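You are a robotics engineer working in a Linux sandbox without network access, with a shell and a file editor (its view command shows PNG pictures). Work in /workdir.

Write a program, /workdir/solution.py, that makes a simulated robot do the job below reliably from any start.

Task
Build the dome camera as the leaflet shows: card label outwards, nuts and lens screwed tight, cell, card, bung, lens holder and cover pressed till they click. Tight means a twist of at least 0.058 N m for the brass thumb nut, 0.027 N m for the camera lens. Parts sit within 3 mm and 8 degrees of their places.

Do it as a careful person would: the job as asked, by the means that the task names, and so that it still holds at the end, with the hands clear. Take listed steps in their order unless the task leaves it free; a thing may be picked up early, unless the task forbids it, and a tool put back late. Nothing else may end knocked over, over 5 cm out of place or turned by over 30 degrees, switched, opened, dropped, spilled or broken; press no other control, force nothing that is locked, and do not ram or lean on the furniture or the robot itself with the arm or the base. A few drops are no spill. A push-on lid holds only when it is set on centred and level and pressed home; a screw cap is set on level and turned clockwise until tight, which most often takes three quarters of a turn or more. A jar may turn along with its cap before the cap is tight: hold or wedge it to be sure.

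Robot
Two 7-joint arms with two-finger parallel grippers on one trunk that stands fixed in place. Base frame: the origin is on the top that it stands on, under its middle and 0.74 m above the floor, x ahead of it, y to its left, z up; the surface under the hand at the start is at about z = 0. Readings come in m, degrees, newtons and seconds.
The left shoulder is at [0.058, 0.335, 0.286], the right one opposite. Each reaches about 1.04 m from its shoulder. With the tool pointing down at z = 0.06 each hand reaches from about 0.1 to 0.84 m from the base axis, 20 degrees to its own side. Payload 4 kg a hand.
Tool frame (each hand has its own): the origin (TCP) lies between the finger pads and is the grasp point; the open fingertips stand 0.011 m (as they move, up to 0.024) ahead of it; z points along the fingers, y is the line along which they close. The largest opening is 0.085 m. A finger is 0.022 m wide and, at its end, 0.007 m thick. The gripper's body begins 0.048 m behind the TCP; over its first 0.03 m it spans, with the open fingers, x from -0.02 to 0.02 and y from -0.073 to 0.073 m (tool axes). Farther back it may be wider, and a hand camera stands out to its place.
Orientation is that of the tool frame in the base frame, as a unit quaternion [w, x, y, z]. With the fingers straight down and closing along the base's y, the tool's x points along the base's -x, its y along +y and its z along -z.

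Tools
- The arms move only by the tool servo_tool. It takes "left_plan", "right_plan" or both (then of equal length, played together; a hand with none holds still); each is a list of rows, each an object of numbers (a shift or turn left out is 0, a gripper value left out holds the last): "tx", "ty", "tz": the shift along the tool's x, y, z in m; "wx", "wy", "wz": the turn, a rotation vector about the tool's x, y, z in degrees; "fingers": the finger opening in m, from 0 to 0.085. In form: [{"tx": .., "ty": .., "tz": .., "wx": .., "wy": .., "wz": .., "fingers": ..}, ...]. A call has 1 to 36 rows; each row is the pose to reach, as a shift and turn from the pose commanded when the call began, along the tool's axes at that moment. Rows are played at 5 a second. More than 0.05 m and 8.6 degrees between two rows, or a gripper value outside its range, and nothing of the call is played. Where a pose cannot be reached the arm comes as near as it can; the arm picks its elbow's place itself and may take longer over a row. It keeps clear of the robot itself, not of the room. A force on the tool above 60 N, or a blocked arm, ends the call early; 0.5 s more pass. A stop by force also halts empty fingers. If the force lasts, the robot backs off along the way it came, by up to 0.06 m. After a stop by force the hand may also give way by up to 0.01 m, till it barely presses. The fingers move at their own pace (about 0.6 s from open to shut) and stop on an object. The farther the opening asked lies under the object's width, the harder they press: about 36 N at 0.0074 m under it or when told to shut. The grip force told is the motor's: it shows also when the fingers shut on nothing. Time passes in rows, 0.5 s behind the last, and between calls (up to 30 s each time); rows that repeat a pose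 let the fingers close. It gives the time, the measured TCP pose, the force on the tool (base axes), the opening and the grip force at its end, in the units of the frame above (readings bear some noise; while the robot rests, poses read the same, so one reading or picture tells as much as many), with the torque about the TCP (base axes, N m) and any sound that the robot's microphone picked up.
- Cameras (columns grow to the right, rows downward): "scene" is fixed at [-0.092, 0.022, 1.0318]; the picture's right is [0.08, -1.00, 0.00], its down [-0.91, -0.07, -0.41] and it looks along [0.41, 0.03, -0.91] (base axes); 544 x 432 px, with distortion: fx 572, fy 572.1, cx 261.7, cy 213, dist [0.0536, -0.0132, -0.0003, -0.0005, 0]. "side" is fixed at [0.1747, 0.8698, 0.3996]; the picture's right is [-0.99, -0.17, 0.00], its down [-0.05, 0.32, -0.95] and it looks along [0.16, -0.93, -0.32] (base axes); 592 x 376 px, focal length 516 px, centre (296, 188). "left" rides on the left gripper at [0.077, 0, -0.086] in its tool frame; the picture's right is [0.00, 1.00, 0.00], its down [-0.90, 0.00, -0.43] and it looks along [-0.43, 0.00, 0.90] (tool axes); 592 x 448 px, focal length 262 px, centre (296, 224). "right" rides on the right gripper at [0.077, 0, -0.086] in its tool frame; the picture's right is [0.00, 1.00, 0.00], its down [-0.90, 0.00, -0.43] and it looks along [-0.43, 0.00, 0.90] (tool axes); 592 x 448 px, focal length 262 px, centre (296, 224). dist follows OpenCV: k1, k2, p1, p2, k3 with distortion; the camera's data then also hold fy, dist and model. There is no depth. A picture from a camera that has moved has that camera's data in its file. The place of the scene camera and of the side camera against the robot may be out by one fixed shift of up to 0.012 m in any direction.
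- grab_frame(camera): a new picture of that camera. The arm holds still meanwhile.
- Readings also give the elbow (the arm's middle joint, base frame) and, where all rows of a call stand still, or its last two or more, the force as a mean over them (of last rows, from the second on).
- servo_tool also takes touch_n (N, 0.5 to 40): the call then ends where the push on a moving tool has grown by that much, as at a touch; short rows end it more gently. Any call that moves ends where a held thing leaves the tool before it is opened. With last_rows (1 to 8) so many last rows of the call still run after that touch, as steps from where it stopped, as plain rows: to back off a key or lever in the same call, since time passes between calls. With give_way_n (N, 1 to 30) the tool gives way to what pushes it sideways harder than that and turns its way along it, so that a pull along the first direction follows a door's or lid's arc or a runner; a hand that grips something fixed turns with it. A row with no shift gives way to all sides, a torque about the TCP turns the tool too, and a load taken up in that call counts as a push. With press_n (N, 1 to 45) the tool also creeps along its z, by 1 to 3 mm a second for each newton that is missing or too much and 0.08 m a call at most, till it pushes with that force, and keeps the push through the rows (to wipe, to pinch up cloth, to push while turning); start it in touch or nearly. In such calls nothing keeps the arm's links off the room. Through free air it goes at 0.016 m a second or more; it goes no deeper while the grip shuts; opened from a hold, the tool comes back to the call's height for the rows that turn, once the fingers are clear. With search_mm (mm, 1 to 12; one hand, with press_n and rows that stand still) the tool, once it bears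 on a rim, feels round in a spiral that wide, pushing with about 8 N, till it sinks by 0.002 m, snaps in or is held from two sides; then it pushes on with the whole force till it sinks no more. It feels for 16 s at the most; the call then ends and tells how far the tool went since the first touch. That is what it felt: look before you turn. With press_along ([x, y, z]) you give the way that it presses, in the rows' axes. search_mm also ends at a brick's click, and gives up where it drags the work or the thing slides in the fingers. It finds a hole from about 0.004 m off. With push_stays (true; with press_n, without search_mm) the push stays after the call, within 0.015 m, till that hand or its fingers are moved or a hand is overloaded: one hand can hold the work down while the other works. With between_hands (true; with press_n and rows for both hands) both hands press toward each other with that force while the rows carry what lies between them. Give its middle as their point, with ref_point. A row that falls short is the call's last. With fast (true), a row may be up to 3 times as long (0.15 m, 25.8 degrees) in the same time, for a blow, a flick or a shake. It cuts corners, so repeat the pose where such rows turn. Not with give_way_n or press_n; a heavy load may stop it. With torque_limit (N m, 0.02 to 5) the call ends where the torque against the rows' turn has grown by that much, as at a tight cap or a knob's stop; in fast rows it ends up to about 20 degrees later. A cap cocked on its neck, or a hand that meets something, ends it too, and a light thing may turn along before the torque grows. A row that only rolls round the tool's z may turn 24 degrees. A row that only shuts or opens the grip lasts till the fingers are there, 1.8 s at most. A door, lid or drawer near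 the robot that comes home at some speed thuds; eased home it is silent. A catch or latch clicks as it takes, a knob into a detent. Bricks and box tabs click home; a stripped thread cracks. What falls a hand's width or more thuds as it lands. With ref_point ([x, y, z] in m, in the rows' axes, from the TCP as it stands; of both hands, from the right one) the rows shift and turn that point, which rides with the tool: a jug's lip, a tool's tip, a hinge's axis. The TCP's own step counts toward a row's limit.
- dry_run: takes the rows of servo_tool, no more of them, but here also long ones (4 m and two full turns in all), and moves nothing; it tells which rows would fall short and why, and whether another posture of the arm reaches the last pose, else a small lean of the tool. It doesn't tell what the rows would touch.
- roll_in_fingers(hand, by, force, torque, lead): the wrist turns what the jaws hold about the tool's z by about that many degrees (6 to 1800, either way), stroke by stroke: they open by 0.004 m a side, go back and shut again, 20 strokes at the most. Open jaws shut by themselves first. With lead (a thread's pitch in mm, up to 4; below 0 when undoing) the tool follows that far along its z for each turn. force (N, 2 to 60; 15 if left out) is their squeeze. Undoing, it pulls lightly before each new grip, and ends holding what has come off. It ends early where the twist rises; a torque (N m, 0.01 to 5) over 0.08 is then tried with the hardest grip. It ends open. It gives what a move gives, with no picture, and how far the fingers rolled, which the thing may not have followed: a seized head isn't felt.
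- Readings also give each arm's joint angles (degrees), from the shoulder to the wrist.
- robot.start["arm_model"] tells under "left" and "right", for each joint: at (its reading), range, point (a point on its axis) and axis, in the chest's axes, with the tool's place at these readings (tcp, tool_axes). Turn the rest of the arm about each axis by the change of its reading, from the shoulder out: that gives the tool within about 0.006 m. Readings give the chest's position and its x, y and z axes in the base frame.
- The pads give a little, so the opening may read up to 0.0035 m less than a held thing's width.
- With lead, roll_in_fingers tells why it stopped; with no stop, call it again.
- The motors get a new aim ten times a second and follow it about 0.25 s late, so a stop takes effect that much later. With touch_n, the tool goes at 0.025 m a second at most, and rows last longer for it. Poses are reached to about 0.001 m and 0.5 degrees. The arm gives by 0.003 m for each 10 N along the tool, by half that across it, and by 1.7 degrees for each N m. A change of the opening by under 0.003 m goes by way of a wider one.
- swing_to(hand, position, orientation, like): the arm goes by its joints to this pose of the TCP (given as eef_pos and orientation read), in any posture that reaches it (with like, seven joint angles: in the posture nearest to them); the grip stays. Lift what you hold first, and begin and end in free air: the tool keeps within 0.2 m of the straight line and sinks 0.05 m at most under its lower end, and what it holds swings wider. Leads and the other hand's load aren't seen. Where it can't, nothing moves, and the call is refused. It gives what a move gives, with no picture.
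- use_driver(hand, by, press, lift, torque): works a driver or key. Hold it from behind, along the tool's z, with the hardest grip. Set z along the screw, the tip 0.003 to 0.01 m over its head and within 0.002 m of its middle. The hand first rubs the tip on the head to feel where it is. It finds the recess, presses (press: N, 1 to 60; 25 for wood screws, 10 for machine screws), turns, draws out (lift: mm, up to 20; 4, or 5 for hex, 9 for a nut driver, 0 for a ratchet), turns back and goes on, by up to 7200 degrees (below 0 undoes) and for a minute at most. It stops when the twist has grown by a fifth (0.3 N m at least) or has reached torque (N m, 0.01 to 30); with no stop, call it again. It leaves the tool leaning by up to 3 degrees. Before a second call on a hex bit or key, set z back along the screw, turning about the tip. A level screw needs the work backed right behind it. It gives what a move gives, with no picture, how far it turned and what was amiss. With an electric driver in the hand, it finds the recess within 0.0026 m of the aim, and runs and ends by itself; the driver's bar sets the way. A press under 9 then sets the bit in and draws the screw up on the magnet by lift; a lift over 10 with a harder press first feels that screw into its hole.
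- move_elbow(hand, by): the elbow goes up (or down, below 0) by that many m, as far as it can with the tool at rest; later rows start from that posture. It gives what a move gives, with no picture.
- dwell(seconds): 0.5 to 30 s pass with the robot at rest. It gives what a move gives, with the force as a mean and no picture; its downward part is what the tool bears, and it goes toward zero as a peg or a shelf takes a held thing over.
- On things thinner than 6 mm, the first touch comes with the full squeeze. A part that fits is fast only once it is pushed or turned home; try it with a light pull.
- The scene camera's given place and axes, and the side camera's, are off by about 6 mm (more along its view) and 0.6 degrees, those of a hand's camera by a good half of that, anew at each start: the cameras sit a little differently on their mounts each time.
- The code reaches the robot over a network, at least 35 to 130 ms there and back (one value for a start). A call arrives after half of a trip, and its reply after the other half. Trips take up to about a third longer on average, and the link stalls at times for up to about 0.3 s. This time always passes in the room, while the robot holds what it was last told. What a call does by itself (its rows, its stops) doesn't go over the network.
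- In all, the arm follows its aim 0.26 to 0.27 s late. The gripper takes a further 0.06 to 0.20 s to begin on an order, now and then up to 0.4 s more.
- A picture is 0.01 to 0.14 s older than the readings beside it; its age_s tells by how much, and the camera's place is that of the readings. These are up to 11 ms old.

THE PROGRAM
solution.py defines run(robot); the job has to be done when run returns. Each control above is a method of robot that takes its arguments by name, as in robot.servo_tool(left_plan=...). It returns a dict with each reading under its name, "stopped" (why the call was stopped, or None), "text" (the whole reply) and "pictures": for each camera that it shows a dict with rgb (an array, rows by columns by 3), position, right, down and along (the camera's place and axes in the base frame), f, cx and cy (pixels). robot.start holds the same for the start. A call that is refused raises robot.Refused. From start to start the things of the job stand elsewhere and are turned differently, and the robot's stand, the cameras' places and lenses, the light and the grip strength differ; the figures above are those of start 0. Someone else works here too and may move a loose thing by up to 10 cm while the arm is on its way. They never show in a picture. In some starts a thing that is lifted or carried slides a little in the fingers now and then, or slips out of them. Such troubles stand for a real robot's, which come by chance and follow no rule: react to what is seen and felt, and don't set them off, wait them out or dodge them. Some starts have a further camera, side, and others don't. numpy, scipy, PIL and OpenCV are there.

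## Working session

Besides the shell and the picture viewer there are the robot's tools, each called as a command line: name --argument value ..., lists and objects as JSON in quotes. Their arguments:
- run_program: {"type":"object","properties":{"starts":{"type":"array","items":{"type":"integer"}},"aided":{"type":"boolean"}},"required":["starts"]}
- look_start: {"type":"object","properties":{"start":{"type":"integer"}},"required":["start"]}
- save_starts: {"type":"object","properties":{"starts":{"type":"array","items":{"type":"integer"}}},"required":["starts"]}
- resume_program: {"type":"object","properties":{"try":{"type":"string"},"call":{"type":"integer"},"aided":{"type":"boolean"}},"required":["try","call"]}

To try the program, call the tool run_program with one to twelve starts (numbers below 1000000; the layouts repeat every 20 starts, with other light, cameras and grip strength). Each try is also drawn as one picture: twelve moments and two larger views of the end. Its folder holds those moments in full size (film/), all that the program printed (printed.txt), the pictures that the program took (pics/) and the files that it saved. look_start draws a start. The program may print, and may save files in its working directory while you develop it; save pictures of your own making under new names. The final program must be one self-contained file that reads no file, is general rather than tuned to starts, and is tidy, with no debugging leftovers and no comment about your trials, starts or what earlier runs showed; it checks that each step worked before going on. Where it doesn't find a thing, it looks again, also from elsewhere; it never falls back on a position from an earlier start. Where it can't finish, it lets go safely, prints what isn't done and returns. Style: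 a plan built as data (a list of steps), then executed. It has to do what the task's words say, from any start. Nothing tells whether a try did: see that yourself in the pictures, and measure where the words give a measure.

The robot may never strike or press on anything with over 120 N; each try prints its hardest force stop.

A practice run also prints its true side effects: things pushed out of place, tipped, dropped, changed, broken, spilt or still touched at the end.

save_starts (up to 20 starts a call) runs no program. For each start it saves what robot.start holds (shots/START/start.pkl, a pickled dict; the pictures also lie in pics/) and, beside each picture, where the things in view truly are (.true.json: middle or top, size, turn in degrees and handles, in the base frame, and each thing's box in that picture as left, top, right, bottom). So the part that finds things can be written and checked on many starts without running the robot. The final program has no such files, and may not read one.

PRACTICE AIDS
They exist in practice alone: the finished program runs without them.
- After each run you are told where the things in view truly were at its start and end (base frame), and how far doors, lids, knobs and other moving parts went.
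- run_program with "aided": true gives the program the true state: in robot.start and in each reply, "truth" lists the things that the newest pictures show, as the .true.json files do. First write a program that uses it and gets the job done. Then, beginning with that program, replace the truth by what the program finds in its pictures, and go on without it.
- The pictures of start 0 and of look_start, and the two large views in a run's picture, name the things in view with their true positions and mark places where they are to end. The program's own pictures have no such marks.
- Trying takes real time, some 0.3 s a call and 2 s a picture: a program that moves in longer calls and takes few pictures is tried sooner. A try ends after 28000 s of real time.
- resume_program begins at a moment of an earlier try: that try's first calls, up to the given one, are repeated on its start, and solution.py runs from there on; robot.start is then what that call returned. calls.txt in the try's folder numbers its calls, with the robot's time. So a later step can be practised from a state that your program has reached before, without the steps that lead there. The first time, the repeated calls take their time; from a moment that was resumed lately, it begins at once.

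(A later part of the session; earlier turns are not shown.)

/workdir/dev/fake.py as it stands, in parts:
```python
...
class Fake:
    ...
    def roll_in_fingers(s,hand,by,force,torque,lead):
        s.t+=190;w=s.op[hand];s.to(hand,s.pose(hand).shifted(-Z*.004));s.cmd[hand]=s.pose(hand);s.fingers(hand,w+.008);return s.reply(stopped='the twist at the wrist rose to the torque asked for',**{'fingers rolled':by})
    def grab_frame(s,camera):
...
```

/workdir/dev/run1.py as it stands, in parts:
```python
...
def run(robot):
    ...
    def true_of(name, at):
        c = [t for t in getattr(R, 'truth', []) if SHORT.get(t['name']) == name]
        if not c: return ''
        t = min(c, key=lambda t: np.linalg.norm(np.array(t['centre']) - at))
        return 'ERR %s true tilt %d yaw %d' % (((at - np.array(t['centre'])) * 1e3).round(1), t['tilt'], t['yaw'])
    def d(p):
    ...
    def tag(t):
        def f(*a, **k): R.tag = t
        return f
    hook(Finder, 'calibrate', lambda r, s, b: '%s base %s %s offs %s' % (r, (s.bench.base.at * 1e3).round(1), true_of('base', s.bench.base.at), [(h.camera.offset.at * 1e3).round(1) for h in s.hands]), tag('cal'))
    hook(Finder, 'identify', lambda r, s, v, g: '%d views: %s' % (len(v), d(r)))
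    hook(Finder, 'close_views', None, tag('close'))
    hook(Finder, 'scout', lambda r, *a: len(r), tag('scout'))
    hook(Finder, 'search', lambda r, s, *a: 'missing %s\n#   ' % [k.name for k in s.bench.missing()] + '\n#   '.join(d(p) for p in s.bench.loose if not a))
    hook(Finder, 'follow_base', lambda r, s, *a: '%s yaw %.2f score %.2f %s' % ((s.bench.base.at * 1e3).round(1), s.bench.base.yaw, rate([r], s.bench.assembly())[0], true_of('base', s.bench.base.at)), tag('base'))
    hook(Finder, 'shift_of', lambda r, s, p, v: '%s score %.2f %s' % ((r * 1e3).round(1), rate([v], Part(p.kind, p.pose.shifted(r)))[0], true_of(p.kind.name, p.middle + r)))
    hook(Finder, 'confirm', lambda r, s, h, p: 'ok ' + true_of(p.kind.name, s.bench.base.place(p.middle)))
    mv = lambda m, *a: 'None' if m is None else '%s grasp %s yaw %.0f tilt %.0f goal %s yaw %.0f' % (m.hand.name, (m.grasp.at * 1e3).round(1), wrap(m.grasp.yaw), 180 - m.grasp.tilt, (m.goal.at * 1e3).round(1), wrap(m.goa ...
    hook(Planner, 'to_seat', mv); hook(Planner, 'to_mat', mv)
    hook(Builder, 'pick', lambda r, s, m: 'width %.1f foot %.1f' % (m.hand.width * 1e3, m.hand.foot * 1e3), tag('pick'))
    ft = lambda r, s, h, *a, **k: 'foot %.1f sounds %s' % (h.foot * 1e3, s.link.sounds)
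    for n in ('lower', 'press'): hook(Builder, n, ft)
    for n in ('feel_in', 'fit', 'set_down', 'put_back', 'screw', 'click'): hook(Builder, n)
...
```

View /workdir/runs/011_start1/film.png

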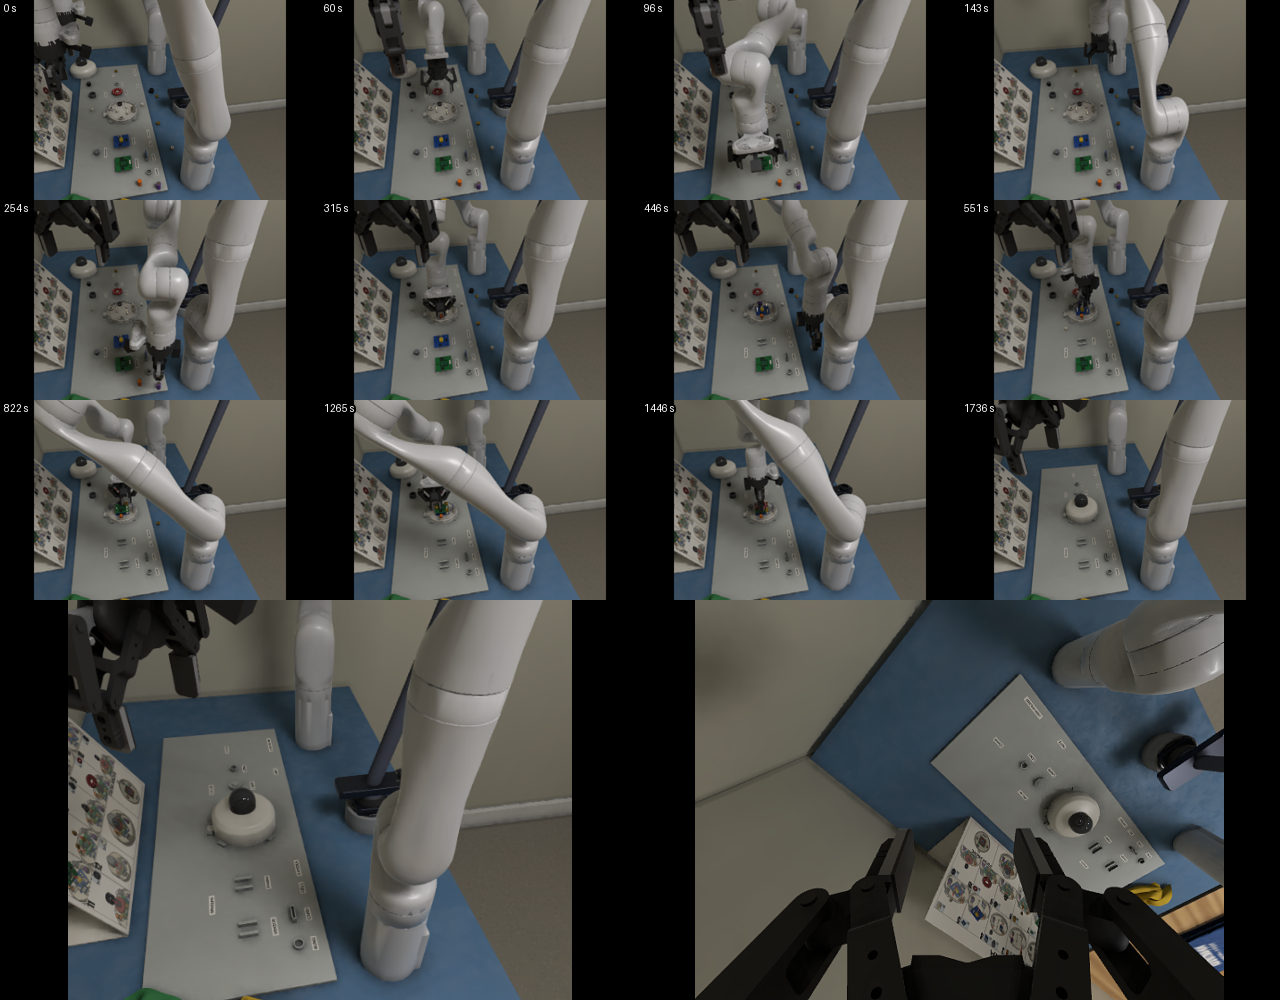

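```bash
cd /workdir; for r in 0 1 2 4 8 9 11 14; do echo "== $r"; awk '/=== STEP/{s=$5" "$6} /heard/{match($0,/heard: [a-z, ]+/); h=substr($0,RSTART+7,RLENGTH-7); o=($0~/search_mm/)?"search":($0~/touch_n/)?"touch":($0~/press_n/)?"press":$3; match($0,/press_n.: [0-9]+/); f=RSTART?substr($0,RSTART+10,RLENGTH-10):""; printf "%s %s[%s%s]:%s; ", $1,s,o,f,h}' runs/011_start$r/log.txt | sed 's/ call//g'; echo; done; ls runs/011_start1 | head -40; tail -5 runs/011_start1/calls.txt | cut -c1-300
```

```text
== 0
542 cell[search6]:snap ; 846 bung[press13]:snap; 879 card[search6]:snap ; 
== 1
127 cell[search6]:snap ; 187 bung[press13]:snap; 215 card[search6]:snap ; 561 lens holder[touch]:snap ; 589 lamp ring[search6]:pop ; 590 lamp ring[press1]:snap; 625 lens[touch]:pop ; 658 collar[touch]:snap ; 696 cover[search6]:snap ; 
== 2
178 cell[search6]:snap ; 244 bung[press13]:snap; 
== 4
114 cell[search6]:snap ; 206 bung[press8]:snap; 238 card[search6]:snap ; 559 lens holder[touch]:snap ; 588 lamp ring[search6]:pop ; 589 lamp ring[press1]:snap; 661 lens[search6]:pop ; 695 collar[touch]:snap ; 776 cover[press8]:snap; 
== 8
230 cell[search6]:snap ; 297 bung[press13]:snap; 327 card[search6]:snap ; 508 nut[servo]:thud ; 
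== 9
223 cell[search6]:snap ; 287 bung[press13]:snap; 
== 11
144 cell[search6]:snap ; 235 bung[press13]:snap; 265 card[search6]:snap ; 616 lens holder[touch]:snap ; 643 lamp ring[search6]:pop ; 644 lamp ring[press1]:snap; 676 lamp ring[touch]:pop; 683 lamp ring[touch]:snap ; 720 lens[touch]:pop ; 755 collar[touch]:snap ; 792 cover[press8]:snap; 
== 14
161 cell[search6]:snap ; 245 bung[search6]:snap ; 277 card[search6]:snap ; 
calls.txt
ck00.pkl
ck01.pkl
ck02.pkl
ck03.pkl
ck04.pkl
ck05.pkl
ck06.pkl
ck07.pkl
ck08.pkl
ck09.pkl
ck10.pkl
ck11.pkl
ck12.pkl
ck13.pkl
ck14.pkl
ck15.pkl
ck16.pkl
film
film.png
log.txt
meta.pkl
pics
printed.txt
solution.py
696 1727.4 s servo_tool
697 1729.2 s servo_tool
698 1730.7 s servo_tool
699 1731.8 s servo_tool
700 1735.5 s servo_tool
```

```bash
cd /workdir; for r in 1 4 11 8 14 0; do echo "== $r"; grep -E "^# (=== STEP|follow_base|lower|confirm|TROUBLE)" runs/011_start$r/log.txt | sed -E 's/ cpu.*//; s/# //; s/follow_base/B/; s/=== STEP/\n/; s/ call [0-9]+ t [0-9.]+//; s/ +/ /g; s/ 0\. \]/]/; s/true tilt/tt/; s/yaw -?[0-9]+$//; s/sounds//; s/score/s/' | tr '\n' '|' | sed 's/||/\n/g' | cut -c1-330; done
```

```text
== 1
| 0 cell|B [269.8 -19.8] yaw -0.07 s 0.66 |lower foot 20.1  []
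 1 capsule|B [269.4 -19.9] yaw -0.32 s 0.24 |lower foot 14.0  []|B [269.7 -19.8] yaw -0.23 s 0.38 |confirm ok ERR [-0.2 0.4] tt 0 
 2 bung|B [269.3 -19.5] yaw -0.17 s 0.25 |lower foot 22.8  []
 3 card|B [268.7 -19.2] yaw 0.46 s 0.46 |lower foot 20.9  []
 4 blue board|B [268.5 -19.5] yaw 0.80 s 0.17 |lower foot 20.6  []|B [268.3 -19.3] yaw 0.40 s 0.44 |confirm ok ERR [0.3 0.7 0.5] tt 0 
 5 spacer|lower foot 8.2  []|B [268.2 -19.7] yaw 0.09 s 0.56 |lower foot 19.9  []|B [268.2 -19.5] yaw 0.04 s 0.54 |confirm ok ERR [ 0.2 0.5 -0.3] tt 0 
 6 spacer|B [268.3 -19.7] yaw 0.00 s 0.52 |lower foot 41.2  []|B [268.3 -20.3] yaw 0.55 s 0.51 |confirm ok ERR [ 0.1 0.6 -0.3] tt 0 
 7 spacer|B [268.1 -20.2] yaw 0.43 s 0.49 |lower foot 20.6  []|B [268.3 -20.2] yaw 0.40 s 0.53 |confirm ok ERR [-0.7 -0.1 -0.3] tt 0 
 8 green board|B [268.3 -20.2] yaw 0.40 s 0.12 |lower foot 34.9  []|B [268.5 -19.9] yaw 0.93 s 0.31 |confirm ok ERR [0.5 1.1 0.4] tt 0 
 9 nut|B [268.7 -20.] yaw 1.04 s 0.43 |lower foot 39.1  []|B [269.2 -18.3] yaw -0.61 s 0.43 |confirm ok ERR [ 0. -0.1 0.2] tt 0 
 10 nut|lower foot 8.0  []|B [269.3 -18.7] yaw -0.96 s 0.39 |lower foot 39.1  []|B [269.4 -18.5] yaw -0.71 s 0.36 |confirm ok ERR [-0.4 -0.3 0.2] tt 0 
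 11 nut|B [269.1 -18.6] yaw -0.89 s 0.39 |lower foot 39.3  []|B [269.8 -18.9] yaw -0.15 s 0.42 |confirm ok ERR [-0.2 0. 0.2] tt 0 
 12 lens holder|B [269.6 -18.9] yaw -0.39 s 0.45 |lower foot 35.0  ['snap']
 13 lamp ring|B [270. -19. 0.] yaw 0.13 s 0.32 |lower foot 47.3  []|B [268.5 -19.6] yaw 1.18 s 0.27 |confirm ok ERR [ 0.5 1.4 -2.3] tt 0 
 14 lens|B [268.5 -19.8] yaw 1.24 s 0.38 |lower foot 50.3  ['pop']|B [268.3 -18.9] yaw 0.67 s 0.42 |confirm ok ERR [-0.7 0.1 -1.3] tt 0 
 15 collar|B [268.7 -18.9] yaw 0.17 s 0.38 |lower foot 53.3  ['snap']|B [268.7 -18.8] yaw 0.35 s 0.45 |confirm ok ERR [-1.3 0.2 -2.8] tt 0 
 16 cover|B [268.7 -18.8] yaw 0.35 s 0.00 |lower foot 18.9  []|
== 4
| 0 cell|B [320.2 -69.4] yaw -0.06 s 0.63 |lower foot 23.0  []
 1 capsule|B [320.3 -69.7] yaw 0.08 s 0.61 |lower foot 14.2  []|B [319.9 -69.4] yaw -0.06 s 0.53 |confirm ok ERR [-0.1 -0.1] tt 0 
 2 bung|lower foot 7.5  []|B [320.2 -69.2] yaw 0.13 s 0.57 |lower foot 21.3  []
 3 card|B [320.5 -69.4] yaw 0.59 s 0.51 |lower foot 21.8  []
 4 blue board|B [319.7 -69.9] yaw 1.05 s 0.18 |lower foot 20.4  []|B [318.4 -69.6] yaw 0.93 s 0.47 |confirm ok ERR [-0.6 -0.6 0.5] tt 0 
 5 spacer|lower foot 8.2  []|B [318.6 -69.6] yaw 0.70 s 0.57 |lower foot 41.2  []|B [318.5 -69.2] yaw 0.37 s 0.52 |confirm ok ERR [ 0.6 0.6 -0.3] tt 0 
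 6 spacer|B [318.4 -69.4] yaw 0.73 s 0.49 |lower foot 20.7  []|B [318.4 -69.5] yaw 0.69 s 0.49 |confirm ok ERR [ 0.1 0.3 -0.3] tt 0 
 7 spacer|B [318. -69.3] yaw 0.55 s 0.52 |lower foot 20.7  []|B [318. -69.2] yaw 0.47 s 0.56 |confirm ok ERR [ 0. 0.9 -0.3] tt 0 
 8 green board|B [318. -69.2] yaw 0.47 s 0.11 |lower foot 34.4  []|B [318.2 -69.2] yaw 0.60 s 0.30 |confirm ok ERR [ 0.2 -0.2 0.4] tt 0 
 9 nut|B [318.2 -69.3] yaw 0.55 s 0.42 |lower foot 39.1  []|B [319. -68.7] yaw -0.93 s 0.48 |confirm ok ERR [0.7 0.6 0.2] tt 0 
 10 nut|B [318.9 -68.9] yaw -0.28 s 0.39 |lower foot 42.6  []|B [319.3 -68.2] yaw -0.64 s 0.36 |confirm ok ERR [0.6 0.1 0.2] tt 0 
 11 nut|B [319.1 -68.3] yaw -0.55 s 0.41 |lower foot 42.9  []|B [319.5 -68.9] yaw -0.16 s 0.38 |confirm ok ERR [0.5 0. 0.2] tt 0 
 12 lens holder|B [319.3 -68.1] yaw -0.32 s 0.48 |lower foot 34.9  ['snap']
 13 lamp ring|B [319.7 -68.4] yaw 0.24 s 0.32 |lower foot 47.1  []|B [318.8 -68.8] yaw 0.51 s 0.29 |TROUBLE in confirm : it is not seen in its place|TROUBLE in fit : it is not seen in its place|B [318.5 -68.8] yaw 0.04 s 0.26 |lower foot 47.9  []|B [318.7 -69.2] yaw 0.61 s 0.26 |confirm ok ERR [-1.3 -0.2 -2.3] tt 0 
 14 lens|B [318.8 -69.] yaw 0.49 s 0.45 |lower foot 53.9  []|B [318.7 -69.6] yaw 0.87 s 0.37 |confirm ok ERR [-0.3 0.4 -1.3] tt 0 
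 15 collar|B [318.6 -69.7] yaw 0.71 s 0.43 |lower foot 53.0  ['snap']|B [318.5 -69.8] yaw 0.71 s 0.45 |TROUBLE in confirm : it is not seen in its place|TROUBLE in fit : it is not seen in its place|B [318.6 -69.9] yaw 1.01 s 0.38 |lower foot 54.2  []|B [318.5 -69.6] yaw 0.82 s 0.43 |confirm ok ERR [-0.5 1.4 -2.8] tt 0 
 16 cover|B [318.5 -69.6] yaw 0.82 s 0.00 |lower foot 15.3  []|
== 11
| 0 cell|B [319.2 -69.8] yaw 0.48 s 0.56 |lower foot 20.5  []
 1 capsule|lower foot 8.1  ['snap']|B [319.4 -70.2] yaw 0.17 s 0.57 |lower foot 12.5  []|B [319.4 -70.2] yaw 0.13 s 0.54 |confirm ok ERR [ 0.3 -0.8] tt 0 
 2 bung|B [318.4 -69.3] yaw -0.85 s 0.41 |lower foot 21.0  []
 3 card|B [319.8 -69.8] yaw 0.18 s 0.51 |lower foot 21.0  []
 4 blue board|B [319.6 -69.4] yaw 0.21 s 0.19 |lower foot 20.2  []|B [318.8 -69.8] yaw -0.07 s 0.47 |confirm ok ERR [-0.2 0.2 -0.5] tt 0 
 5 spacer|B [319.1 -70.1] yaw -0.26 s 0.59 |lower foot 41.5  []|B [319.1 -69.9] yaw -0.35 s 0.54 |confirm ok ERR [-0. 0.2 -0.3] tt 0 
 6 spacer|B [318.9 -70.2] yaw -0.43 s 0.56 |lower foot 20.2  []|B [319. -70.2] yaw -0.43 s 0.55 |confirm ok ERR [ 0.2 1. -0.3] tt 0 
 7 spacer|B [318.8 -70.1] yaw -0.37 s 0.51 |lower foot 20.5  []|B [318.9 -69.9] yaw -0.47 s 0.57 |confirm ok ERR [-0.1 -0.1 -0.3] tt 0 
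 8 green board|B [318.9 -69.9] yaw -0.47 s 0.13 |lower foot 33.8  []|B [318.7 -69.7] yaw -0.01 s 0.32 |confirm ok ERR [-0.3 0.3 -0.6] tt 0 
 9 nut|B [319.2 -69.8] yaw -0.56 s 0.48 |lower foot 39.5  []|B [319.9 -70.1] yaw -0.45 s 0.43 |confirm ok ERR [0.7 0. 0.2] tt 0 
 10 nut|B [319.5 -70.4] yaw -0.37 s 0.39 |lower foot 39.3  []|B [319.3 -70.3] yaw -0.17 s 0.42 |confirm ok ERR [ 0.4 -0.3 0.2] tt 0 
 11 nut|lower foot 7.8  []|B [319.3 -70.] yaw 0.16 s 0.44 |lower foot 39.1  []|B [320.4 -70.1] yaw -0.33 s 0.42 |confirm ok ERR [ 0.4 -0.2 0.2] tt 0 
 12 lens holder|lower foot 8.1  []|B [320.6 -69.5] yaw -0.29 s 0.47 |lower foot 35.0  ['snap']
 13 lamp ring|B [320.8 -69.5] yaw 0.15 s 0.30 |lower foot 47.4  []|B [319.6 -70.3] yaw 0.83 s 0.28 |TROUBLE in confirm : it is not seen in its place|TROUBLE in fit : it is not seen in its place|B [319.9 -70.4] yaw 0.51 s 0.28 |lower foot 48.8  ['snap']|B [319.7 -70.2] yaw 0.54 s 0.27 |confirm ok ERR [-0.3 0.8 -2.3] tt 0 
 14 lens|B [320. -70.2] yaw 0.30 s 0.47 |lower foot 50.3  ['pop']|B [319.8 -70.2] yaw -0.36 s 0.40 |confirm ok ERR [-1.2 0.8 -1.3] tt 0 
 15 collar|B [320. -70.5] yaw -0.40 s 0.43 |lower foot 53.1  ['snap']|B [320.3 -70.4] yaw -0.38 s 0.45 |confirm ok ERR [ 0.3 0.6 -2.8] tt 0 
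 16 cover|B [320.3 -70.4] yaw -0.38 s 0.00 |lower foot 15.3  []|
== 8
| 0 cell|B [319.7 30.1] yaw 0.18 s 0.56 |lower foot 22.6  []
 1 capsule|B [320.2 28.8] yaw 0.30 s 0.53 |lower foot 13.5  []|B [320.2 29.2] yaw 0.28 s 0.45 |confirm ok ERR [-0. 0.5] tt 0 
 2 bung|B [319.4 29.3] yaw 0.00 s 0.31 |lower foot 23.6  []
 3 card|B [320.1 29.4] yaw 0.23 s 0.54 |lower foot 20.5  []
 4 blue board|B [319.7 29.4] yaw 0.41 s 0.18 |lower foot 20.2  []|B [318.1 29.7] yaw 0.85 s 0.45 |confirm ok ERR [ 0.1 -0.3 -0.5] tt 0 
 5 spacer|B [317.9 29.6] yaw 0.55 s 0.54 |lower foot 21.7  []|B [318.3 29.7] yaw 0.55 s 0.51 |confirm ok ERR [-0.5 0.5 -0.3] tt 0 
 6 spacer|B [317.9 29.6] yaw 0.55 s 0.51 |lower foot 20.3  []|B [318.4 29.5] yaw 0.65 s 0.50 |confirm ok ERR [ 0.1 -0.8 -0.3] tt 0 
 7 spacer|B [318. 29.3] yaw 0.66 s 0.51 |lower foot 21.5  []|B [318.5 29.1] yaw 0.27 s 0.55 |confirm ok ERR [ 0.5 0.2 -0.3] tt 0 
 8 green board|B [318.5 29.1] yaw 0.27 s 0.13 |lower foot 34.1  []|B [318.8 29.6] yaw 0.46 s 0.31 |confirm ok ERR [-0.2 -0.4 -0.6] tt 0 
 9 nut|TROUBLE in travel : the right arm did not get through: stopped in row 7 (right hand): the held thing left the tool; the commanded pose is now the measured one|TROUBLE in fit : the right arm did not get through: stopped in row 7 (right hand): the held thing left the tool; the commanded pose is now the measured one|B [318.4
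 10 nut|B [319.1 30.4] yaw -0.39 s 0.33 |lower foot 39.3  []|B [323.1 29.5] yaw -1.03 s 0.43 |confirm ok ERR [ 0.4 -0.2 0.2] tt 0 
 11 nut|TROUBLE in do : no hand can take hold of the nut|
== 14
| 0 cell|TROUBLE in shift_of : it is no longer there|TROUBLE in pick : it is no longer there|TROUBLE in pick : it is not between the fingers|B [319.7 130.2] yaw -0.36 s 0.59 |lower foot 20.1  []
 1 capsule|B [319.7 129.3] yaw -0.40 s 0.28 |lower foot 22.5  []|B [319. 128.9] yaw -0.16 s 0.39 |confirm ok ERR [-0.9 0.2] tt 0 
 2 bung|lower foot 8.1  []|B [318.9 129.8] yaw -0.27 s 0.57 |lower foot 21.3  []
 3 card|B [322. 129. 0.] yaw -0.30 s 0.53 |lower foot 21.2  []
 4 blue board|B [321.2 128.4] yaw 0.44 s 0.17 |lower foot 24.0  []|B [322.8 127.8] yaw -0.23 s 0.47 |confirm ok ERR [-1.2 0.8 -0.5] tt 0 
 5 spacer|B [323.4 127.7] yaw 0.25 s 0.52 |lower foot 36.3  []|B [323.9 128.9] yaw -0.70 s 0.47 |confirm ok ERR [ 0.7 0.1 -0.3] tt 0 
 6 spacer|lower foot 7.8  []|B [323.8 128.5] yaw -0.74 s 0.49 |lower foot 41.7  []|B [323.2 128.1] yaw -0.95 s 0.48 |confirm ok ERR [ 0.5 0.4 -0.3] tt 0 
 7 spacer|B [323.1 128.1] yaw -1.29 s 0.48 |lower foot 20.8  []|B [323.7 128.2] yaw -1.47 s 0.54 |confirm ok ERR [ 0.6 -0.4 -0.3] tt 0 
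 8 green board|TROUBLE in do : no hand can take hold of the green board|
== 0
TROUBLE in travel : the right arm has no clear way to its goal
 0 cell|lower foot 8.0  []|B [319.7 30.7] yaw 0.37 s 0.60 |lower foot 19.5  []
 1 capsule|B [320. 30.3] yaw 0.48 s 0.58 |lower foot 14.2  []|B [320.3 30.5] yaw 0.39 s 0.51 |confirm ok ERR [ 0. -0.2] tt 0 
 2 bung|TROUBLE in pick : it is not between the fingers|TROUBLE in pick : it is not between the fingers|TROUBLE in pick : it is not between the fingers|TROUBLE in pick : it is not between the fingers|TROUBLE in pick : it is not between the fingers|TROUBLE in pick : it is not between the fingers|TROUBLE in shift_of : it is no lon
 3 card|B [319.3 30.3] yaw -0.84 s 0.50 |lower foot 22.9  []
 4 blue board|B [318.7 30.3] yaw -0.38 s 0.15 |lower foot 24.0  []|B [318.5 30.7] yaw -0.45 s 0.47 |TROUBLE in confirm : it is not seen in its place|TROUBLE in fit : it is not seen in its place|TROUBLE in put_back : servo_tool was refused: 0.0852 is not a number from 0 to 0.085|TROUBLE in do : servo_tool was refused: 0.0852 is n
```

```bash
cd /workdir; ./lg 011_start0 "STEP 2 " 400 200 "PIC|dwell|# travel|^[0-9]+ t[0-9]+ (servo|swing) . [0-9]+ p .* g 0 $" | head -40; echo; ./lg 011_start4 "STEP 16" 200 230 "PIC|dwell|# travel" | tail -22
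```

```text
# === STEP 2 bung call 578 t 1095.3
# identify 2 views: bung [257.3 338.1 17.5] tilt 0 yaw 0.0 s 0.33 ERR [-214.7 63.1 -0.5] true tilt 0 yaw -4 cpu 0.4
# to_seat None cpu 0.3
# to_mat right grasp [258.6 338.8 45.4] yaw -150 tilt 0 goal [-81. -89.7 8. ] yaw -150 cpu 3.8
# shift_of [-1.7 2.1 0. ] score 0.14 ERR [-216.4 65.2 -0.5] true tilt 0 yaw -4 cpu 0.0
596 t1134 servo r 1 {'touch_n': 4} p [257.1 340.6 44.8] yaw -149.7 tilt 0.1 F [0.6, 0.5, -0.2] Tz -0.02 op 30.3 g 0 
598 t1137 servo r 2 p [257.1 340.7 44.8] yaw -149.7 tilt 0.1 F [-0.6, 0.3, 0.6] Tz 0.02 op 0.0 g 29 
# TROUBLE in pick : it is not between the fingers
# identify 2 views: bung [253.5 343.1 17.5] tilt 0 yaw 0.0 s 0.29 ERR [-218.5 68.1 -0.5] true tilt 0 yaw -4 cpu 0.5
# to_seat None cpu 0.3
# to_mat right grasp [252.7 344.4 45.4] yaw -60 tilt 0 goal [-79.8 90.3 8. ] yaw -60 cpu 2.8
# shift_of [-0.9 0.6 0. ] score 0.36 ERR [-219.4 68.7 -0.5] true tilt 0 yaw -4 cpu 0.0
613 t1157 servo r 1 {'touch_n': 4} p [252.3 344.9 45.6] yaw -60.0 tilt 0.2 F [0.3, 0.7, -0.5] Tz 0.01 op 30.8 g 0 
615 t1159 servo r 2 p [252.2 345. 46.2] yaw -60.0 tilt 0.2 F [0.4, -0.1, 0.1] Tz 0.01 op 0.0 g 29 
# TROUBLE in pick : it is not between the fingers
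# identify 2 views: bung [253.5 343.3 17.5] tilt 0 yaw 0.0 s 0.28 ERR [-218.5 68.3 -0.5] true tilt 0 yaw -4 cpu 0.7
# to_seat None cpu 0.4
# to_mat right grasp [255. 342.9 45.4] yaw 165 tilt 0 goal [-79.8 90.3 8. ] yaw 180 cpu 3.3
# shift_of [ 0.9 -0.7 0. ] score 0.18 ERR [-217.6 67.6 -0.5] true tilt 0 yaw -4 cpu 0.0
632 t1183 servo r 1 {'touch_n': 4} p [256.3 342.1 45.5] yaw 165.1 tilt 0.1 F [-0.4, 0.7, -0.4] Tz 0.01 op 30.8 g 0 
634 t1186 servo r 2 p [256.3 342. 45.4] yaw 165.1 tilt 0.1 F [-0.1, -0.3, 0.1] Tz -0.01 op 0.1 g 29 
# TROUBLE in pick : it is not between the fingers
# identify 2 views: bung [256.7 343.1 17.5] tilt 0 yaw 0.0 s 0.26 ERR [-215.3 68.1 -0.5] true tilt 0 yaw -4 cpu 0.6
# scout 2 cpu 0.9
# identify 2 views: bung [257.1 342.9 17.5] tilt 0 yaw 0.0 s 0.29 ERR [-214.9 67.9 -0.5] true tilt 0 yaw -4 cpu 0.7
# search missing []
# cpu 2.9
# identify 2 views: bung [254.1 340.3 17.5] tilt 0 yaw 0.0 s 0.32 ERR [-217.9 65.3 -0.5] true tilt 0 yaw -4 cpu 0.4
# to_seat None cpu 0.3
# to_mat right grasp [252.6 340.3 45.4] yaw 0 tilt 0 goal [-79.8 90.3 8. ] yaw -0 cpu 3.4
# shift_of [-3.1 -1.8 0. ] score 0.27 ERR [-220.9 63.5 -0.5] true tilt 0 yaw -4 cpu 0.0
668 t1234 servo r 1 {'touch_n': 4} p [250.1 339. 44.9] yaw -0.1 tilt 0.2 F [-0.4, -0.5, -0.1] Tz 0.0 op 31.5 g 0 
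673 t1238 servo r 2 p [249. 338.1 45.5] yaw -0.1 tilt 0.3 F [-0.6, 0.1, 1.2] Tz -0.05 op 0.0 g 27 
# TROUBLE in pick : it is not between the fingers
# identify 2 views: bung [254.5 340.6 17.5] tilt 0 yaw 0.0 s 0.32 ERR [-217.5 65.6 -0.5] true tilt 0 yaw -4 cpu 0.6
# to_seat None cpu 0.3
# to_mat right grasp [254.9 342.1 45.4] yaw -105 tilt 0 goal [-79.8 90.3 8. ] yaw -90 cpu 3.3
# shift_of [3.6 2.4 0. ] score 0.26 ERR [-213.9 68. -0.5] true tilt 0 yaw -4 cpu 0.0
688 t1260 servo r 1 {'touch_n': 4} p [258.9 344.9 45.8] yaw -104.8 tilt 0.0 F [-0.2, -0.3, -0.4] Tz -0.02 op 30.6 g 0 
690 t1262 servo r 2 p [258.9 344.9 45.8] yaw -104.8 tilt 0.0 F [0.1, 0.4, 0.5] Tz 0.0 op 0.0 g 28 

763 t1765 servo r 1 p [ 420.4 -363.7 122.1] yaw -75.0 tilt 0.1 F [0.2, 0.9, 0.5] Tz -0.01 op 65.0 g 0 
764 t1768 servo r 1 {'touch_n': 4} p [ 420.9 -363.7 83.2] yaw -74.9 tilt 0.1 F [-0.6, -0.3, -1.2] Tz 0.05 op 65.0 g 0 
765 t1768 servo r 1 p [ 420.8 -363.8 83. ] yaw -75.0 tilt 0.1 F [0.8, -0.1, 0.2] Tz 0.0 op 65.0 g 0 
766 t1769 servo r 1 p [ 420.7 -363.8 82. ] yaw -75.0 tilt 0.1 F [0.3, 0.7, 0.2] Tz 0.0 op 65.0 g 0 
767 t1771 servo r 2 p [ 420.7 -363.7 82.1] yaw -75.0 tilt 0.1 F [0.3, -0.2, -0.1] Tz -0.03 op 55.9 g 41 
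768 t1772 servo r 1 {'touch_n': 12} p [ 420.6 -363.6 102.7] yaw -75.0 tilt 0.3 F [0.0, 0.6, -0.9] Tz 0.01 op 55.9 g 41 
769 t1773 servo r 2 p [ 420.9 -363.5 163.1] yaw -75.0 tilt 0.3 F [-0.4, -1.1, -1.1] Tz -0.05 op 55.9 g 41 
# pick width 55.9 foot 89.0 cpu 0.3
770 t1776 servo r 8 p [318. -69.1 155.7] yaw -74.3 tilt 0.3 F [-0.4, -0.3, -0.8] Tz -0.03 op 55.9 g 42 
# follow_base [318.5 -69.6 0. ] yaw 0.82 score 0.00 cpu 2.3
773 t1780 servo r 2 p [320. -69. 103.2] yaw -74.3 tilt 0.2 F [-0.2, -0.5, -0.6] Tz 0.01 op 55.9 g 42 
774 t1781 servo r 1 p [318.5 -69.3 103.4] yaw -74.3 tilt 0.2 F [0.5, -0.7, -0.4] Tz 0.01 op 55.9 g 41 
775 t1783 servo r 9 {'touch_n': 3} p [317.6 -69.9 89.4] yaw -74.3 tilt 0.2 F [-0.3, 0.8, -0.1] Tz -0.03 op 55.9 g 41 S9: touch  S9: touch
# lower foot 15.3 sounds [] cpu 0.0
776 t1785 servo r 8 {'press_n': 8, 'press_along': [0.00, -0.00, 0.99]} p [318.2 -69.5 88.4] yaw -74.3 tilt 0.1 F [-0.7, -0.3, 5.6] Tz 0.03 op 55.9 g 42 {'heard': 'snap'} heard: snap
# press foot 14.3 sounds ['snap'] cpu 0.0
777 t1787 servo r 6 {'press_n': 1, 'press_along': [-0.00, -0.00, 0.99]} p [318.2 -69.5 88.4] yaw -74.3 tilt 0.1 F [1.0, 0.7, 2.9] Tz -0.02 op 55.9 g 42 
# press foot 14.3 sounds ['snap'] cpu 0.0
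778 t1789 servo r 2 p [318.1 -69.7 87. ] yaw -74.3 tilt 0.0 F [0.4, -0.2, 0.2] Tz 0.03 op 55.9 g 0 
779 t1790 servo r 2 p [317.1 -71.1 146.7] yaw -74.2 tilt 0.4 F [0.6, 0.2, 1.1] Tz 0.0 op 55.6 g 0 
780 t1793 servo r 14 p [ 302.7 -467.4 519.9] yaw -169.2 tilt 0.4 F [-0.1, -1.0, -0.5] Tz -0.01 op 55.6 g 0 
# END 1793.1 cpu 187.76
```

```bash
cd /workdir; ./lg 011_start2 "STEP 3 " 400 220 "PIC|dwell|# travel" | head -32; echo; ./lg 011_start9 "STEP 3 " 45 220 "PIC|dwell|# travel" | head -42
```

```text
# === STEP 3 card call 247 t 450.3
248 t453 servo l 10 p [262.9 224.5 83.4] yaw 150.2 tilt 20.2 F [-0.4, -0.7, 1.0] Tz 0.04 op 85.4 g 0 
251 t457 servo l 10 p [264.7 236.9 81.6] yaw -149.9 tilt 20.2 F [-0.1, 0.1, 0.2] Tz 0.03 op 85.4 g 0 
# identify 2 views: card [252.5 230.1 24.3] tilt 0 yaw 1.0 s 0.36 ERR [-0.5 0.1 0.3] true tilt 0 yaw -90 cpu 0.0
# to_seat right grasp [252.5 230.1 52.6] yaw -89 tilt 0 goal [-46.6 0. 16. ] yaw 0 cpu 0.1
254 t461 servo l 11 p [336.6 371.1 517.6] yaw -178.2 tilt 0.2 F [0.2, -0.2, 0.1] Tz 0.0 op 85.4 g 0 
255 t466 servo r 20 p [376.7 96.2 205.3] yaw -127.5 tilt 0.2 F [0.1, 0.4, -0.7] Tz 0.0 op 14.1 g 0 
256 t468 servo r 6 p [251.9 231.3 114. ] yaw -89.0 tilt 0.2 F [-0.6, 0.3, 0.2] Tz -0.01 op 14.1 g 0 
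257 t469 servo r 1 p [251. 232.5 72.9] yaw -89.0 tilt 0.2 F [-0.3, -0.6, 0.9] Tz 0.01 op 14.1 g 0 
# shift_of [0. 0. 0.] score 0.45 ERR [-0.5 0.1 0.3] true tilt 0 yaw -90 cpu 0.0
260 t471 servo r 1 p [250.7 232.2 72.2] yaw -89.0 tilt 0.2 F [0.5, 0.8, 0.4] Tz 0.01 op 14.1 g 0 
261 t472 servo r 1 p [252.8 231. 71.1] yaw -89.0 tilt 0.2 F [-0.4, -0.5, -0.9] Tz -0.01 op 14.1 g 0 
262 t473 servo r 1 p [252.5 231.1 71.3] yaw -89.0 tilt 0.2 F [-0.3, 0.1, -0.2] Tz 0.0 op 14.1 g 0 
263 t473 servo r 1 p [252.2 229.5 69.9] yaw -89.0 tilt 0.2 F [0.9, 0.1, -1.1] Tz 0.01 op 14.1 g 0 
264 t475 servo r 1 {'touch_n': 4} p [252.3 229.8 51.7] yaw -89.0 tilt 0.2 F [1.2, -0.2, -0.8] Tz 0.04 op 14.1 g 0 
265 t476 servo r 1 p [252.4 229.8 52.2] yaw -89.0 tilt 0.2 F [0.5, -0.8, 0.8] Tz 0.0 op 14.1 g 0 
266 t477 servo r 2 p [252.8 230. 52.1] yaw -89.0 tilt 0.2 F [1.2, 0.1, 0.4] Tz 0.0 op 2.2 g 37 
267 t478 servo r 1 {'touch_n': 12} p [251.2 230. 72.6] yaw -89.0 tilt 0.2 F [-0.2, -0.1, 0.0] Tz -0.01 op 2.2 g 37 
268 t479 servo r 2 p [252.5 231.5 132.3] yaw -89.0 tilt 0.0 F [-0.1, 0.2, 0.4] Tz 0.01 op 0.1 g 33 
# pick width 2.2 foot 88.5 cpu 0.2
269 t480 servo r 8 p [255.4 224.5 131.8] yaw -89.2 tilt 0.1 F [1.5, 0.2, 0.4] Tz 0.0 op 0.1 g 33 S2: the held thing left the tool  S2: the held thing left the tool; the commanded pose is now the measured one
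# TROUBLE in travel : the right arm did not get through: S2: the held thing left the tool
# TROUBLE in fit : the right arm did not get through: S2: the held thing left the tool
270 t481 servo r 2 p [253.6 218.3 82.7] yaw -89.7 tilt 0.3 F [0.1, -0.3, -0.1] Tz 0.01 op 84.9 g 0 
273 t486 servo r 14 p [247.2 226.5 83.4] yaw -179.8 tilt 0.3 F [0.4, 0.0, 0.3] Tz 0.0 op 84.9 g 0 
# identify 2 views: card [252.1 226.3 24. ] tilt 0 yaw 0.0 s 0.37 ERR [-0.9 -1.7 -3. ] true tilt 49 yaw -90 cpu 0.1
# to_seat right grasp [252.1 226.3 52.3] yaw 90 tilt 0 goal [-46.6 0. 16. ] yaw 0 cpu 0.1
276 t491 servo r 14 p [249.3 227.6 111.9] yaw 90.2 tilt 0.3 F [-0.2, -0.1, 0.7] Tz 0.0 op 14.1 g 0 
277 t492 servo r 1 p [248.8 227. 70. ] yaw 90.2 tilt 0.3 F [-0.2, 0.0, 0.0] Tz 0.01 op 14.1 g 0 
# shift_of [0. 0. 0.] score 0.30 ERR [-0.9 -1.7 -3. ] true tilt 49 yaw -90 cpu 0.0
280 t495 servo r 1 p [248.8 227.1 70.1] yaw 90.2 tilt 0.3 F [-0.1, 0.0, 0.2] Tz 0.01 op 14.1 g 0 
281 t496 servo r 1 p [251.2 227. 71.3] yaw 90.2 tilt 0.3 F [0.4, -1.3, 0.3] Tz 0.0 op 14.1 g 0 

# === STEP 3 card call 290 t 526.1
291 t529 servo r 10 p [251.9 222.7 82.6] yaw -120.1 tilt 0.1 F [-0.4, 1.5, -0.2] Tz 0.01 op 85.4 g 0 
294 t534 servo r 14 p [263.6 225.8 84.7] yaw -29.9 tilt 0.2 F [0.4, -0.2, 0.0] Tz 0.01 op 85.4 g 0 
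# identify 2 views: card [253.5 230.5 24.3] tilt 0 yaw -1.5 s 0.41 ERR [0.5 0.5 0.3] true tilt 0 yaw -90 cpu 0.1
# to_seat right grasp [253.5 230.5 52.6] yaw -92 tilt 0 goal [-46.6 0. 16. ] yaw 0 cpu 0.1
297 t538 servo r 10 p [254. 230.6 113. ] yaw -91.5 tilt 0.3 F [-0.3, 0.7, -0.2] Tz 0.0 op 14.1 g 0 
298 t539 servo r 1 p [253.2 231.4 70.7] yaw -91.3 tilt 0.1 F [-0.4, 0.1, 0.3] Tz 0.01 op 14.1 g 0 
# shift_of [0. 0. 0.] score 0.33 ERR [0.5 0.5 0.3] true tilt 0 yaw -90 cpu 0.0
301 t541 servo r 1 p [253.5 231.7 71.3] yaw -91.5 tilt 0.3 F [0.3, 0.0, 0.4] Tz 0.0 op 14.1 g 0 
302 t542 servo r 1 p [253.5 230.7 70.3] yaw -91.5 tilt 0.3 F [0.4, -0.5, -0.5] Tz 0.02 op 14.1 g 0 
303 t543 servo r 1 {'touch_n': 4} p [252.8 229.6 52.2] yaw -91.5 tilt 0.3 F [0.2, -0.2, 0.2] Tz 0.0 op 14.1 g 0 
304 t544 servo r 1 p [252.6 229.6 52.5] yaw -91.5 tilt 0.3 F [-0.7, 0.3, 1.6] Tz -0.02 op 14.1 g 0 
305 t544 servo r 1 p [253. 230.3 52.6] yaw -91.5 tilt 0.3 F [-0.6, -1.0, 0.6] Tz 0.0 op 14.1 g 0 
306 t546 servo r 2 p [253.5 230.2 52.5] yaw -91.3 tilt 0.3 F [-0.1, 0.5, -0.4] Tz 0.05 op 2.0 g 35 
307 t547 servo r 1 {'touch_n': 12} p [252.6 228.3 72.3] yaw -91.5 tilt 0.1 F [-1.6, 0.0, -0.4] Tz 0.02 op 2.0 g 35 
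308 t548 servo r 2 p [252.4 228.9 133.4] yaw -91.5 tilt 0.2 F [-0.5, 0.5, -0.1] Tz -0.01 op 2.0 g 35 
# pick width 2.0 foot 89.2 cpu 0.2
309 t550 servo r 8 p [272.8 -22.6 106.1] yaw -90.3 tilt 0.2 F [0.8, -0.4, -0.6] Tz 0.0 op 0.0 g 33 S8: the held thing left the tool  S8: the held thing left the tool; the commanded pose is now the measured one
# TROUBLE in travel : the right arm did not get through: S8: the held thing left the tool
# TROUBLE in fit : the right arm did not get through: S8: the held thing left the tool
310 t552 servo r 3 p [274.1 -30.3 87. ] yaw -89.8 tilt 0.3 F [-0.2, -0.1, 0.7] Tz 0.04 op 85.0 g 0 
313 t556 servo r 14 p [279.7 -21.6 87.2] yaw 0.2 tilt 0.4 F [-0.8, 0.3, 0.4] Tz -0.01 op 85.0 g 0 
# identify 2 views: card [266.1 -27.4 30. ] tilt 0 yaw 15.0 s 0.08 ERR [ -28.9 -126.4 21. ] true tilt 90 yaw -91 cpu 0.7
316 t559 servo r 3 p [254.8 -15.2 143.3] yaw -10.9 tilt 0.4 F [0.2, -0.6, -0.4] Tz -0.01 op 85.0 g 0 
# scout 1 cpu 0.1
319 t570 servo r 7 p [ 229.1 -157.7 64.7] yaw -29.7 tilt 25.2 F [-0.1, -0.2, -0.1] Tz 0.0 op 85.0 g 0 
322 t575 servo r 11 p [ 194.3 -132.7 73.2] yaw -60.0 tilt 20.1 F [0.1, -0.4, -0.4] Tz 0.0 op 85.0 g 0 
# identify 2 views: card [ 202.2 -143.9 16. ] tilt 0 yaw -172.1 s 0.23 ERR [ -92.8 -242.9 7. ] true tilt 90 yaw -91 cpu 0.1
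# search missing []
# cpu 8.4
325 t578 servo r 5 p [ 197.3 -132.1 73.2] yaw -60.0 tilt 20.0 F [0.9, -0.9, 0.7] Tz -0.01 op 85.0 g 0 
328 t582 servo r 12 p [ 209.2 -132.7 74. ] yaw -120.1 tilt 19.9 F [-0.2, -0.7, -0.1] Tz 0.0 op 85.0 g 0 
# identify 2 views: card [ 197.6 -140.5 14.9] tilt 25 yaw -179.1 s 0.28 ERR [ -97.4 -239.5 5.9] true tilt 90 yaw -91 cpu 1.2
# to_seat None cpu 0.0
# to_mat left grasp [ 188.7 -140.6 30.6] yaw -179 tilt 5 goal [-78.8 90. 8. ] yaw 180 cpu 0.6
331 t588 servo r 14 p [ 326.7 -412.1 518.2] yaw 163.3 tilt 0.3 F [-0.1, 0.0, 0.0] Tz 0.02 op 85.0 g 0 
332 t593 servo l 21 p [ 184.4 -143.9 94.8] yaw -179.3 tilt 4.7 F [0.9, 0.3, -0.1] Tz 0.02 op 13.3 g 0 
333 t594 servo l 1 p [ 184.5 -141.3 59. ] yaw -178.9 tilt 5.3 F [-0.2, -0.5, -0.4] Tz 0.03 op 13.3 g 0 
# shift_of [0. 0. 0.] score 0.00 ERR [ -97.4 -239.5 5.9] true tilt 90 yaw -91 cpu 0.0
336 t596 servo l 1 p [ 184.8 -140.7 58.7] yaw -178.9 tilt 5.3 F [0.5, 0.1, 0.8] Tz -0.01 op 13.3 g 0 
337 t597 servo l 1 p [ 185.8 -140.9 58.8] yaw -178.9 tilt 5.3 F [0.2, 0.2, 1.0] Tz -0.03 op 13.3 g 0 
338 t598 servo l 1 {'touch_n': 4} p [ 188.1 -140.7 30.3] yaw -178.9 tilt 5.3 F [0.1, 0.1, -0.5] Tz -0.01 op 13.3 g 0 
```

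```bash
cd /workdir; grep -h "roll_" runs/011_start{1,4,11,8}/log.txt | sed -E "s/\{'by': ([0-9]+), 'force': 20, 'torque': ([0-9.]+), 'lead': 0.8\}/by \1 T \2/; s/ +/ /g; s/ j3.*j7 -?[0-9]+//; s/F \[[^]]*\]//; s/op [0-9.]+ g 0//; s/the twist at the wrist rose to the torque asked for/TIGHT/; s/\} .*/}/" | cut -c1-170; grep -h "=== STEP" runs/011_start{1,9,4}/log.txt | grep -E "STEP (3|12|13) "; sed -n '/STEP 14/,/STEP 15/p' runs/011_start1/log.txt | grep roll_ | cut -c200-700
```

```text
422 t765 roll_ l 0 by 1440 T 0.075 p [249.6 -38.7 66.7] yaw -94.1 tilt 0.7  Tz -0.02  {'fingers rolled': 890.0, 'strokes': 6}
423 t822 roll_ l 0 by 720 T 0.075 p [249.2 -38.4 65.9] yaw -94.6 tilt 0.6  Tz 0.01  {'fingers rolled': 720.0, 'strokes': 5}
424 t883 roll_ l 0 by 720 T 0.075 p [248.6 -38.5 64.5] yaw 69.4 tilt 1.1  Tz -0.03  TIGHT {'fingers rolled': 553.0, 'strokes': 6}
487 t1048 roll_ l 0 by 1440 T 0.075 p [249.2 1.9 67.4] yaw -103.8 tilt 0.5  Tz 0.01  {'fingers rolled': 1001.0, 'strokes': 7}
488 t1105 roll_ l 0 by 720 T 0.075 p [249.7 2.5 66.4] yaw -104.0 tilt 0.6  Tz 0.02  {'fingers rolled': 720.0, 'strokes': 5}
489 t1155 roll_ l 0 by 720 T 0.075 p [250.1 2.3 66.3] yaw 39.0 tilt 0.3  Tz 0.02  TIGHT {'fingers rolled': 450.0, 'strokes': 5}
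526 t1265 roll_ l 0 by 1440 T 0.075 p [290.1 -18.4 67.1] yaw -91.1 tilt 0.7  Tz 0.02  {'fingers rolled': 960.0, 'strokes': 6}
527 t1322 roll_ l 0 by 720 T 0.075 p [290.5 -18.4 66.4] yaw -90.8 tilt 1.3  Tz 0.03  {'fingers rolled': 720.0, 'strokes': 5}
528 t1372 roll_ l 0 by 720 T 0.075 p [290.7 -18.3 65.3] yaw 30.6 tilt 1.6  Tz 0.01  TIGHT {'fingers rolled': 476.0, 'strokes': 5}
628 t1567 roll_ l 0 by 1440 T 0.04 p [269.8 -17.3 84.5] yaw -98.8 tilt 1.7  Tz -0.02  {'fingers rolled': 820.0, 'strokes': 6}
629 t1630 roll_ l 0 by 720 T 0.04 p [268.6 -18.1 84.2] yaw 59.5 tilt 1.4  Tz 0.02  TIGHT {'fingers rolled': 604.0, 'strokes': 6}
454 t770 roll_ r 0 by 1440 T 0.075 p [299.2 -90.5 67. ] yaw 20.7 tilt 1.1  Tz 0.01  {'fingers rolled': 1030.0, 'strokes': 6}
455 t827 roll_ r 0 by 720 T 0.075 p [298.2 -89.8 66.1] yaw 20.7 tilt 1.5  Tz 0.0  {'fingers rolled': 720.0, 'strokes': 5}
456 t878 roll_ r 0 by 720 T 0.075 p [297.7 -88.9 64.7] yaw 158.9 tilt 1.7  Tz 0.01  TIGHT {'fingers rolled': 444.0, 'strokes': 5}
493 t1005 roll_ l 0 by 1440 T 0.075 p [298.8 -48.7 67.2] yaw -84.7 tilt 0.5  Tz -0.01  {'fingers rolled': 970.0, 'strokes': 6}
494 t1062 roll_ l 0 by 720 T 0.075 p [299.1 -47.8 65.8] yaw -85.1 tilt 0.7  Tz -0.03  {'fingers rolled': 720.0, 'strokes': 5}
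495 t1113 roll_ l 0 by 720 T 0.075 p [299.2 -48.1 64. ] yaw 43.1 tilt 1.2  Tz 0.04  TIGHT {'fingers rolled': 450.0, 'strokes': 5}
528 t1225 roll_ l 0 by 1440 T 0.075 p [340.4 -67.7 66.5] yaw -80.9 tilt 0.8  Tz -0.01  {'fingers rolled': 1010.0, 'strokes': 6}
529 t1282 roll_ l 0 by 720 T 0.075 p [340.1 -68.5 66. ] yaw -81.2 tilt 0.6  Tz 0.02  {'fingers rolled': 720.0, 'strokes': 5}
530 t1332 roll_ l 0 by 720 T 0.075 p [340.2 -69.6 65.5] yaw 74.5 tilt 0.9  Tz 0.02  TIGHT {'fingers rolled': 424.0, 'strokes': 5}
663 t1580 roll_ l 0 by 1440 T 0.04 p [318.5 -70. 82.9] yaw -89.2 tilt 0.6  Tz -0.01  {'fingers rolled': 900.0, 'strokes': 6}
664 t1631 roll_ l 0 by 720 T 0.04 p [318.4 -69.7 83.3] yaw -31.1 tilt 0.8  Tz -0.04  TIGHT {'fingers rolled': 502.0, 'strokes': 5}
455 t815 roll_ r 0 by 1440 T 0.075 p [299.4 -90.2 67.3] yaw 3.4 tilt 0.4  Tz 0.0  {'fingers rolled': 820.0, 'strokes': 6}
456 t872 roll_ r 0 by 720 T 0.075 p [299.4 -89.9 65.9] yaw 3.3 tilt 0.8  Tz -0.04  {'fingers rolled': 720.0, 'strokes': 5}
457 t935 roll_ r 0 by 720 T 0.075 p [299.8 -90.2 65.3] yaw 167.0 tilt 1.1  Tz -0.04  TIGHT {'fingers rolled': 604.0, 'strokes': 6}
489 t1039 roll_ r 0 by 1440 T 0.075 p [299.6 -50.4 67.9] yaw 4.0 tilt 1.2  Tz 0.01  {'fingers rolled': 910.0, 'strokes': 6}
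490 t1097 roll_ r 0 by 720 T 0.075 p [299.4 -50.2 67.1] yaw 3.4 tilt 1.1  Tz 0.01  {'fingers rolled': 720.0, 'strokes': 5}
491 t1149 roll_ r 0 by 720 T 0.075 p [299. -50.3 67. ] yaw 63.7 tilt 1.2  Tz 0.03  TIGHT {'fingers rolled': 501.0, 'strokes': 5}
554 t1318 roll_ l 0 by 1440 T 0.075 p [341.5 -69. 67. ] yaw -80.3 tilt 0.9  Tz -0.02  {'fingers rolled': 860.0, 'strokes': 6}
555 t1376 roll_ l 0 by 720 T 0.075 p [341.4 -69.3 65.8] yaw -80.6 tilt 0.7  Tz -0.01  {'fingers rolled': 720.0, 'strokes': 5}
556 t1438 roll_ l 0 by 720 T 0.075 p [341.3 -69.1 65.1] yaw 112.0 tilt 0.8  Tz 0.01  TIGHT {'fingers rolled': 578.0, 'strokes': 6}
723 t1741 roll_ l 0 by 1440 T 0.04 p [322. -70.8 83.6] yaw -79.7 tilt 1.1  Tz 0.03  {'fingers rolled': 980.0, 'strokes': 6}
724 t1792 roll_ l 0 by 720 T 0.04 p [321. -71.8 83.5] yaw 58.2 tilt 1.3  Tz 0.01  TIGHT {'fingers rolled': 450.0, 'strokes': 5}
543 t1004 roll_ l 0 by 1440 T 0.075 p [299. 10.5 67. ] yaw -91.0 tilt 0.8  Tz -0.02  {'fingers rolled': 1020.0, 'strokes': 6}
544 t1062 roll_ l 0 by 720 T 0.075 p [299.1 11. 65.4] yaw -91.6 tilt 0.9  Tz 0.01  {'fingers rolled': 720.0, 'strokes': 5}
545 t1111 roll_ l 0 by 720 T 0.075 p [298.9 11. 64.9] yaw 68.9 tilt 1.1  Tz -0.02  TIGHT {'fingers rolled': 424.0, 'strokes': 5}
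584 t1241 roll_ r 0 by 1440 T 0.075 p [303.2 49.3 66.1] yaw 24.4 tilt 0.7  Tz -0.05  {'fingers rolled': 950.0, 'strokes': 6}
585 t1299 roll_ r 0 by 720 T 0.075 p [303.3 49.5 64.7] yaw 24.0 tilt 1.1  Tz 0.02  {'fingers rolled': 720.0, 'strokes': 5}
586 t1350 roll_ r 0 by 720 T 0.075 p [302.8 50. 64.4] yaw 109.5 tilt 1.4  Tz 0.01  TIGHT {'fingers rolled': 501.0, 'strokes': 5}
# === STEP 3 card call 190 t 370.9
# === STEP 12 lens holder call 532 t 1376.0
# === STEP 13 lamp ring call 564 t 1414.4
# === STEP 3 card call 290 t 526.1
# === STEP 3 card call 209 t 373.6
# === STEP 12 lens holder call 534 t 1335.6
# === STEP 13 lamp ring call 562 t 1372.3
trokes': 6} fingers rolled: 820.0 | strokes: 6
he torque asked for {'fingers rolled': 604.0, 'strokes': 6} fingers rolled: 604.0 | strokes: 6 | stopped: the twist at the wrist rose to the torque asked for
```

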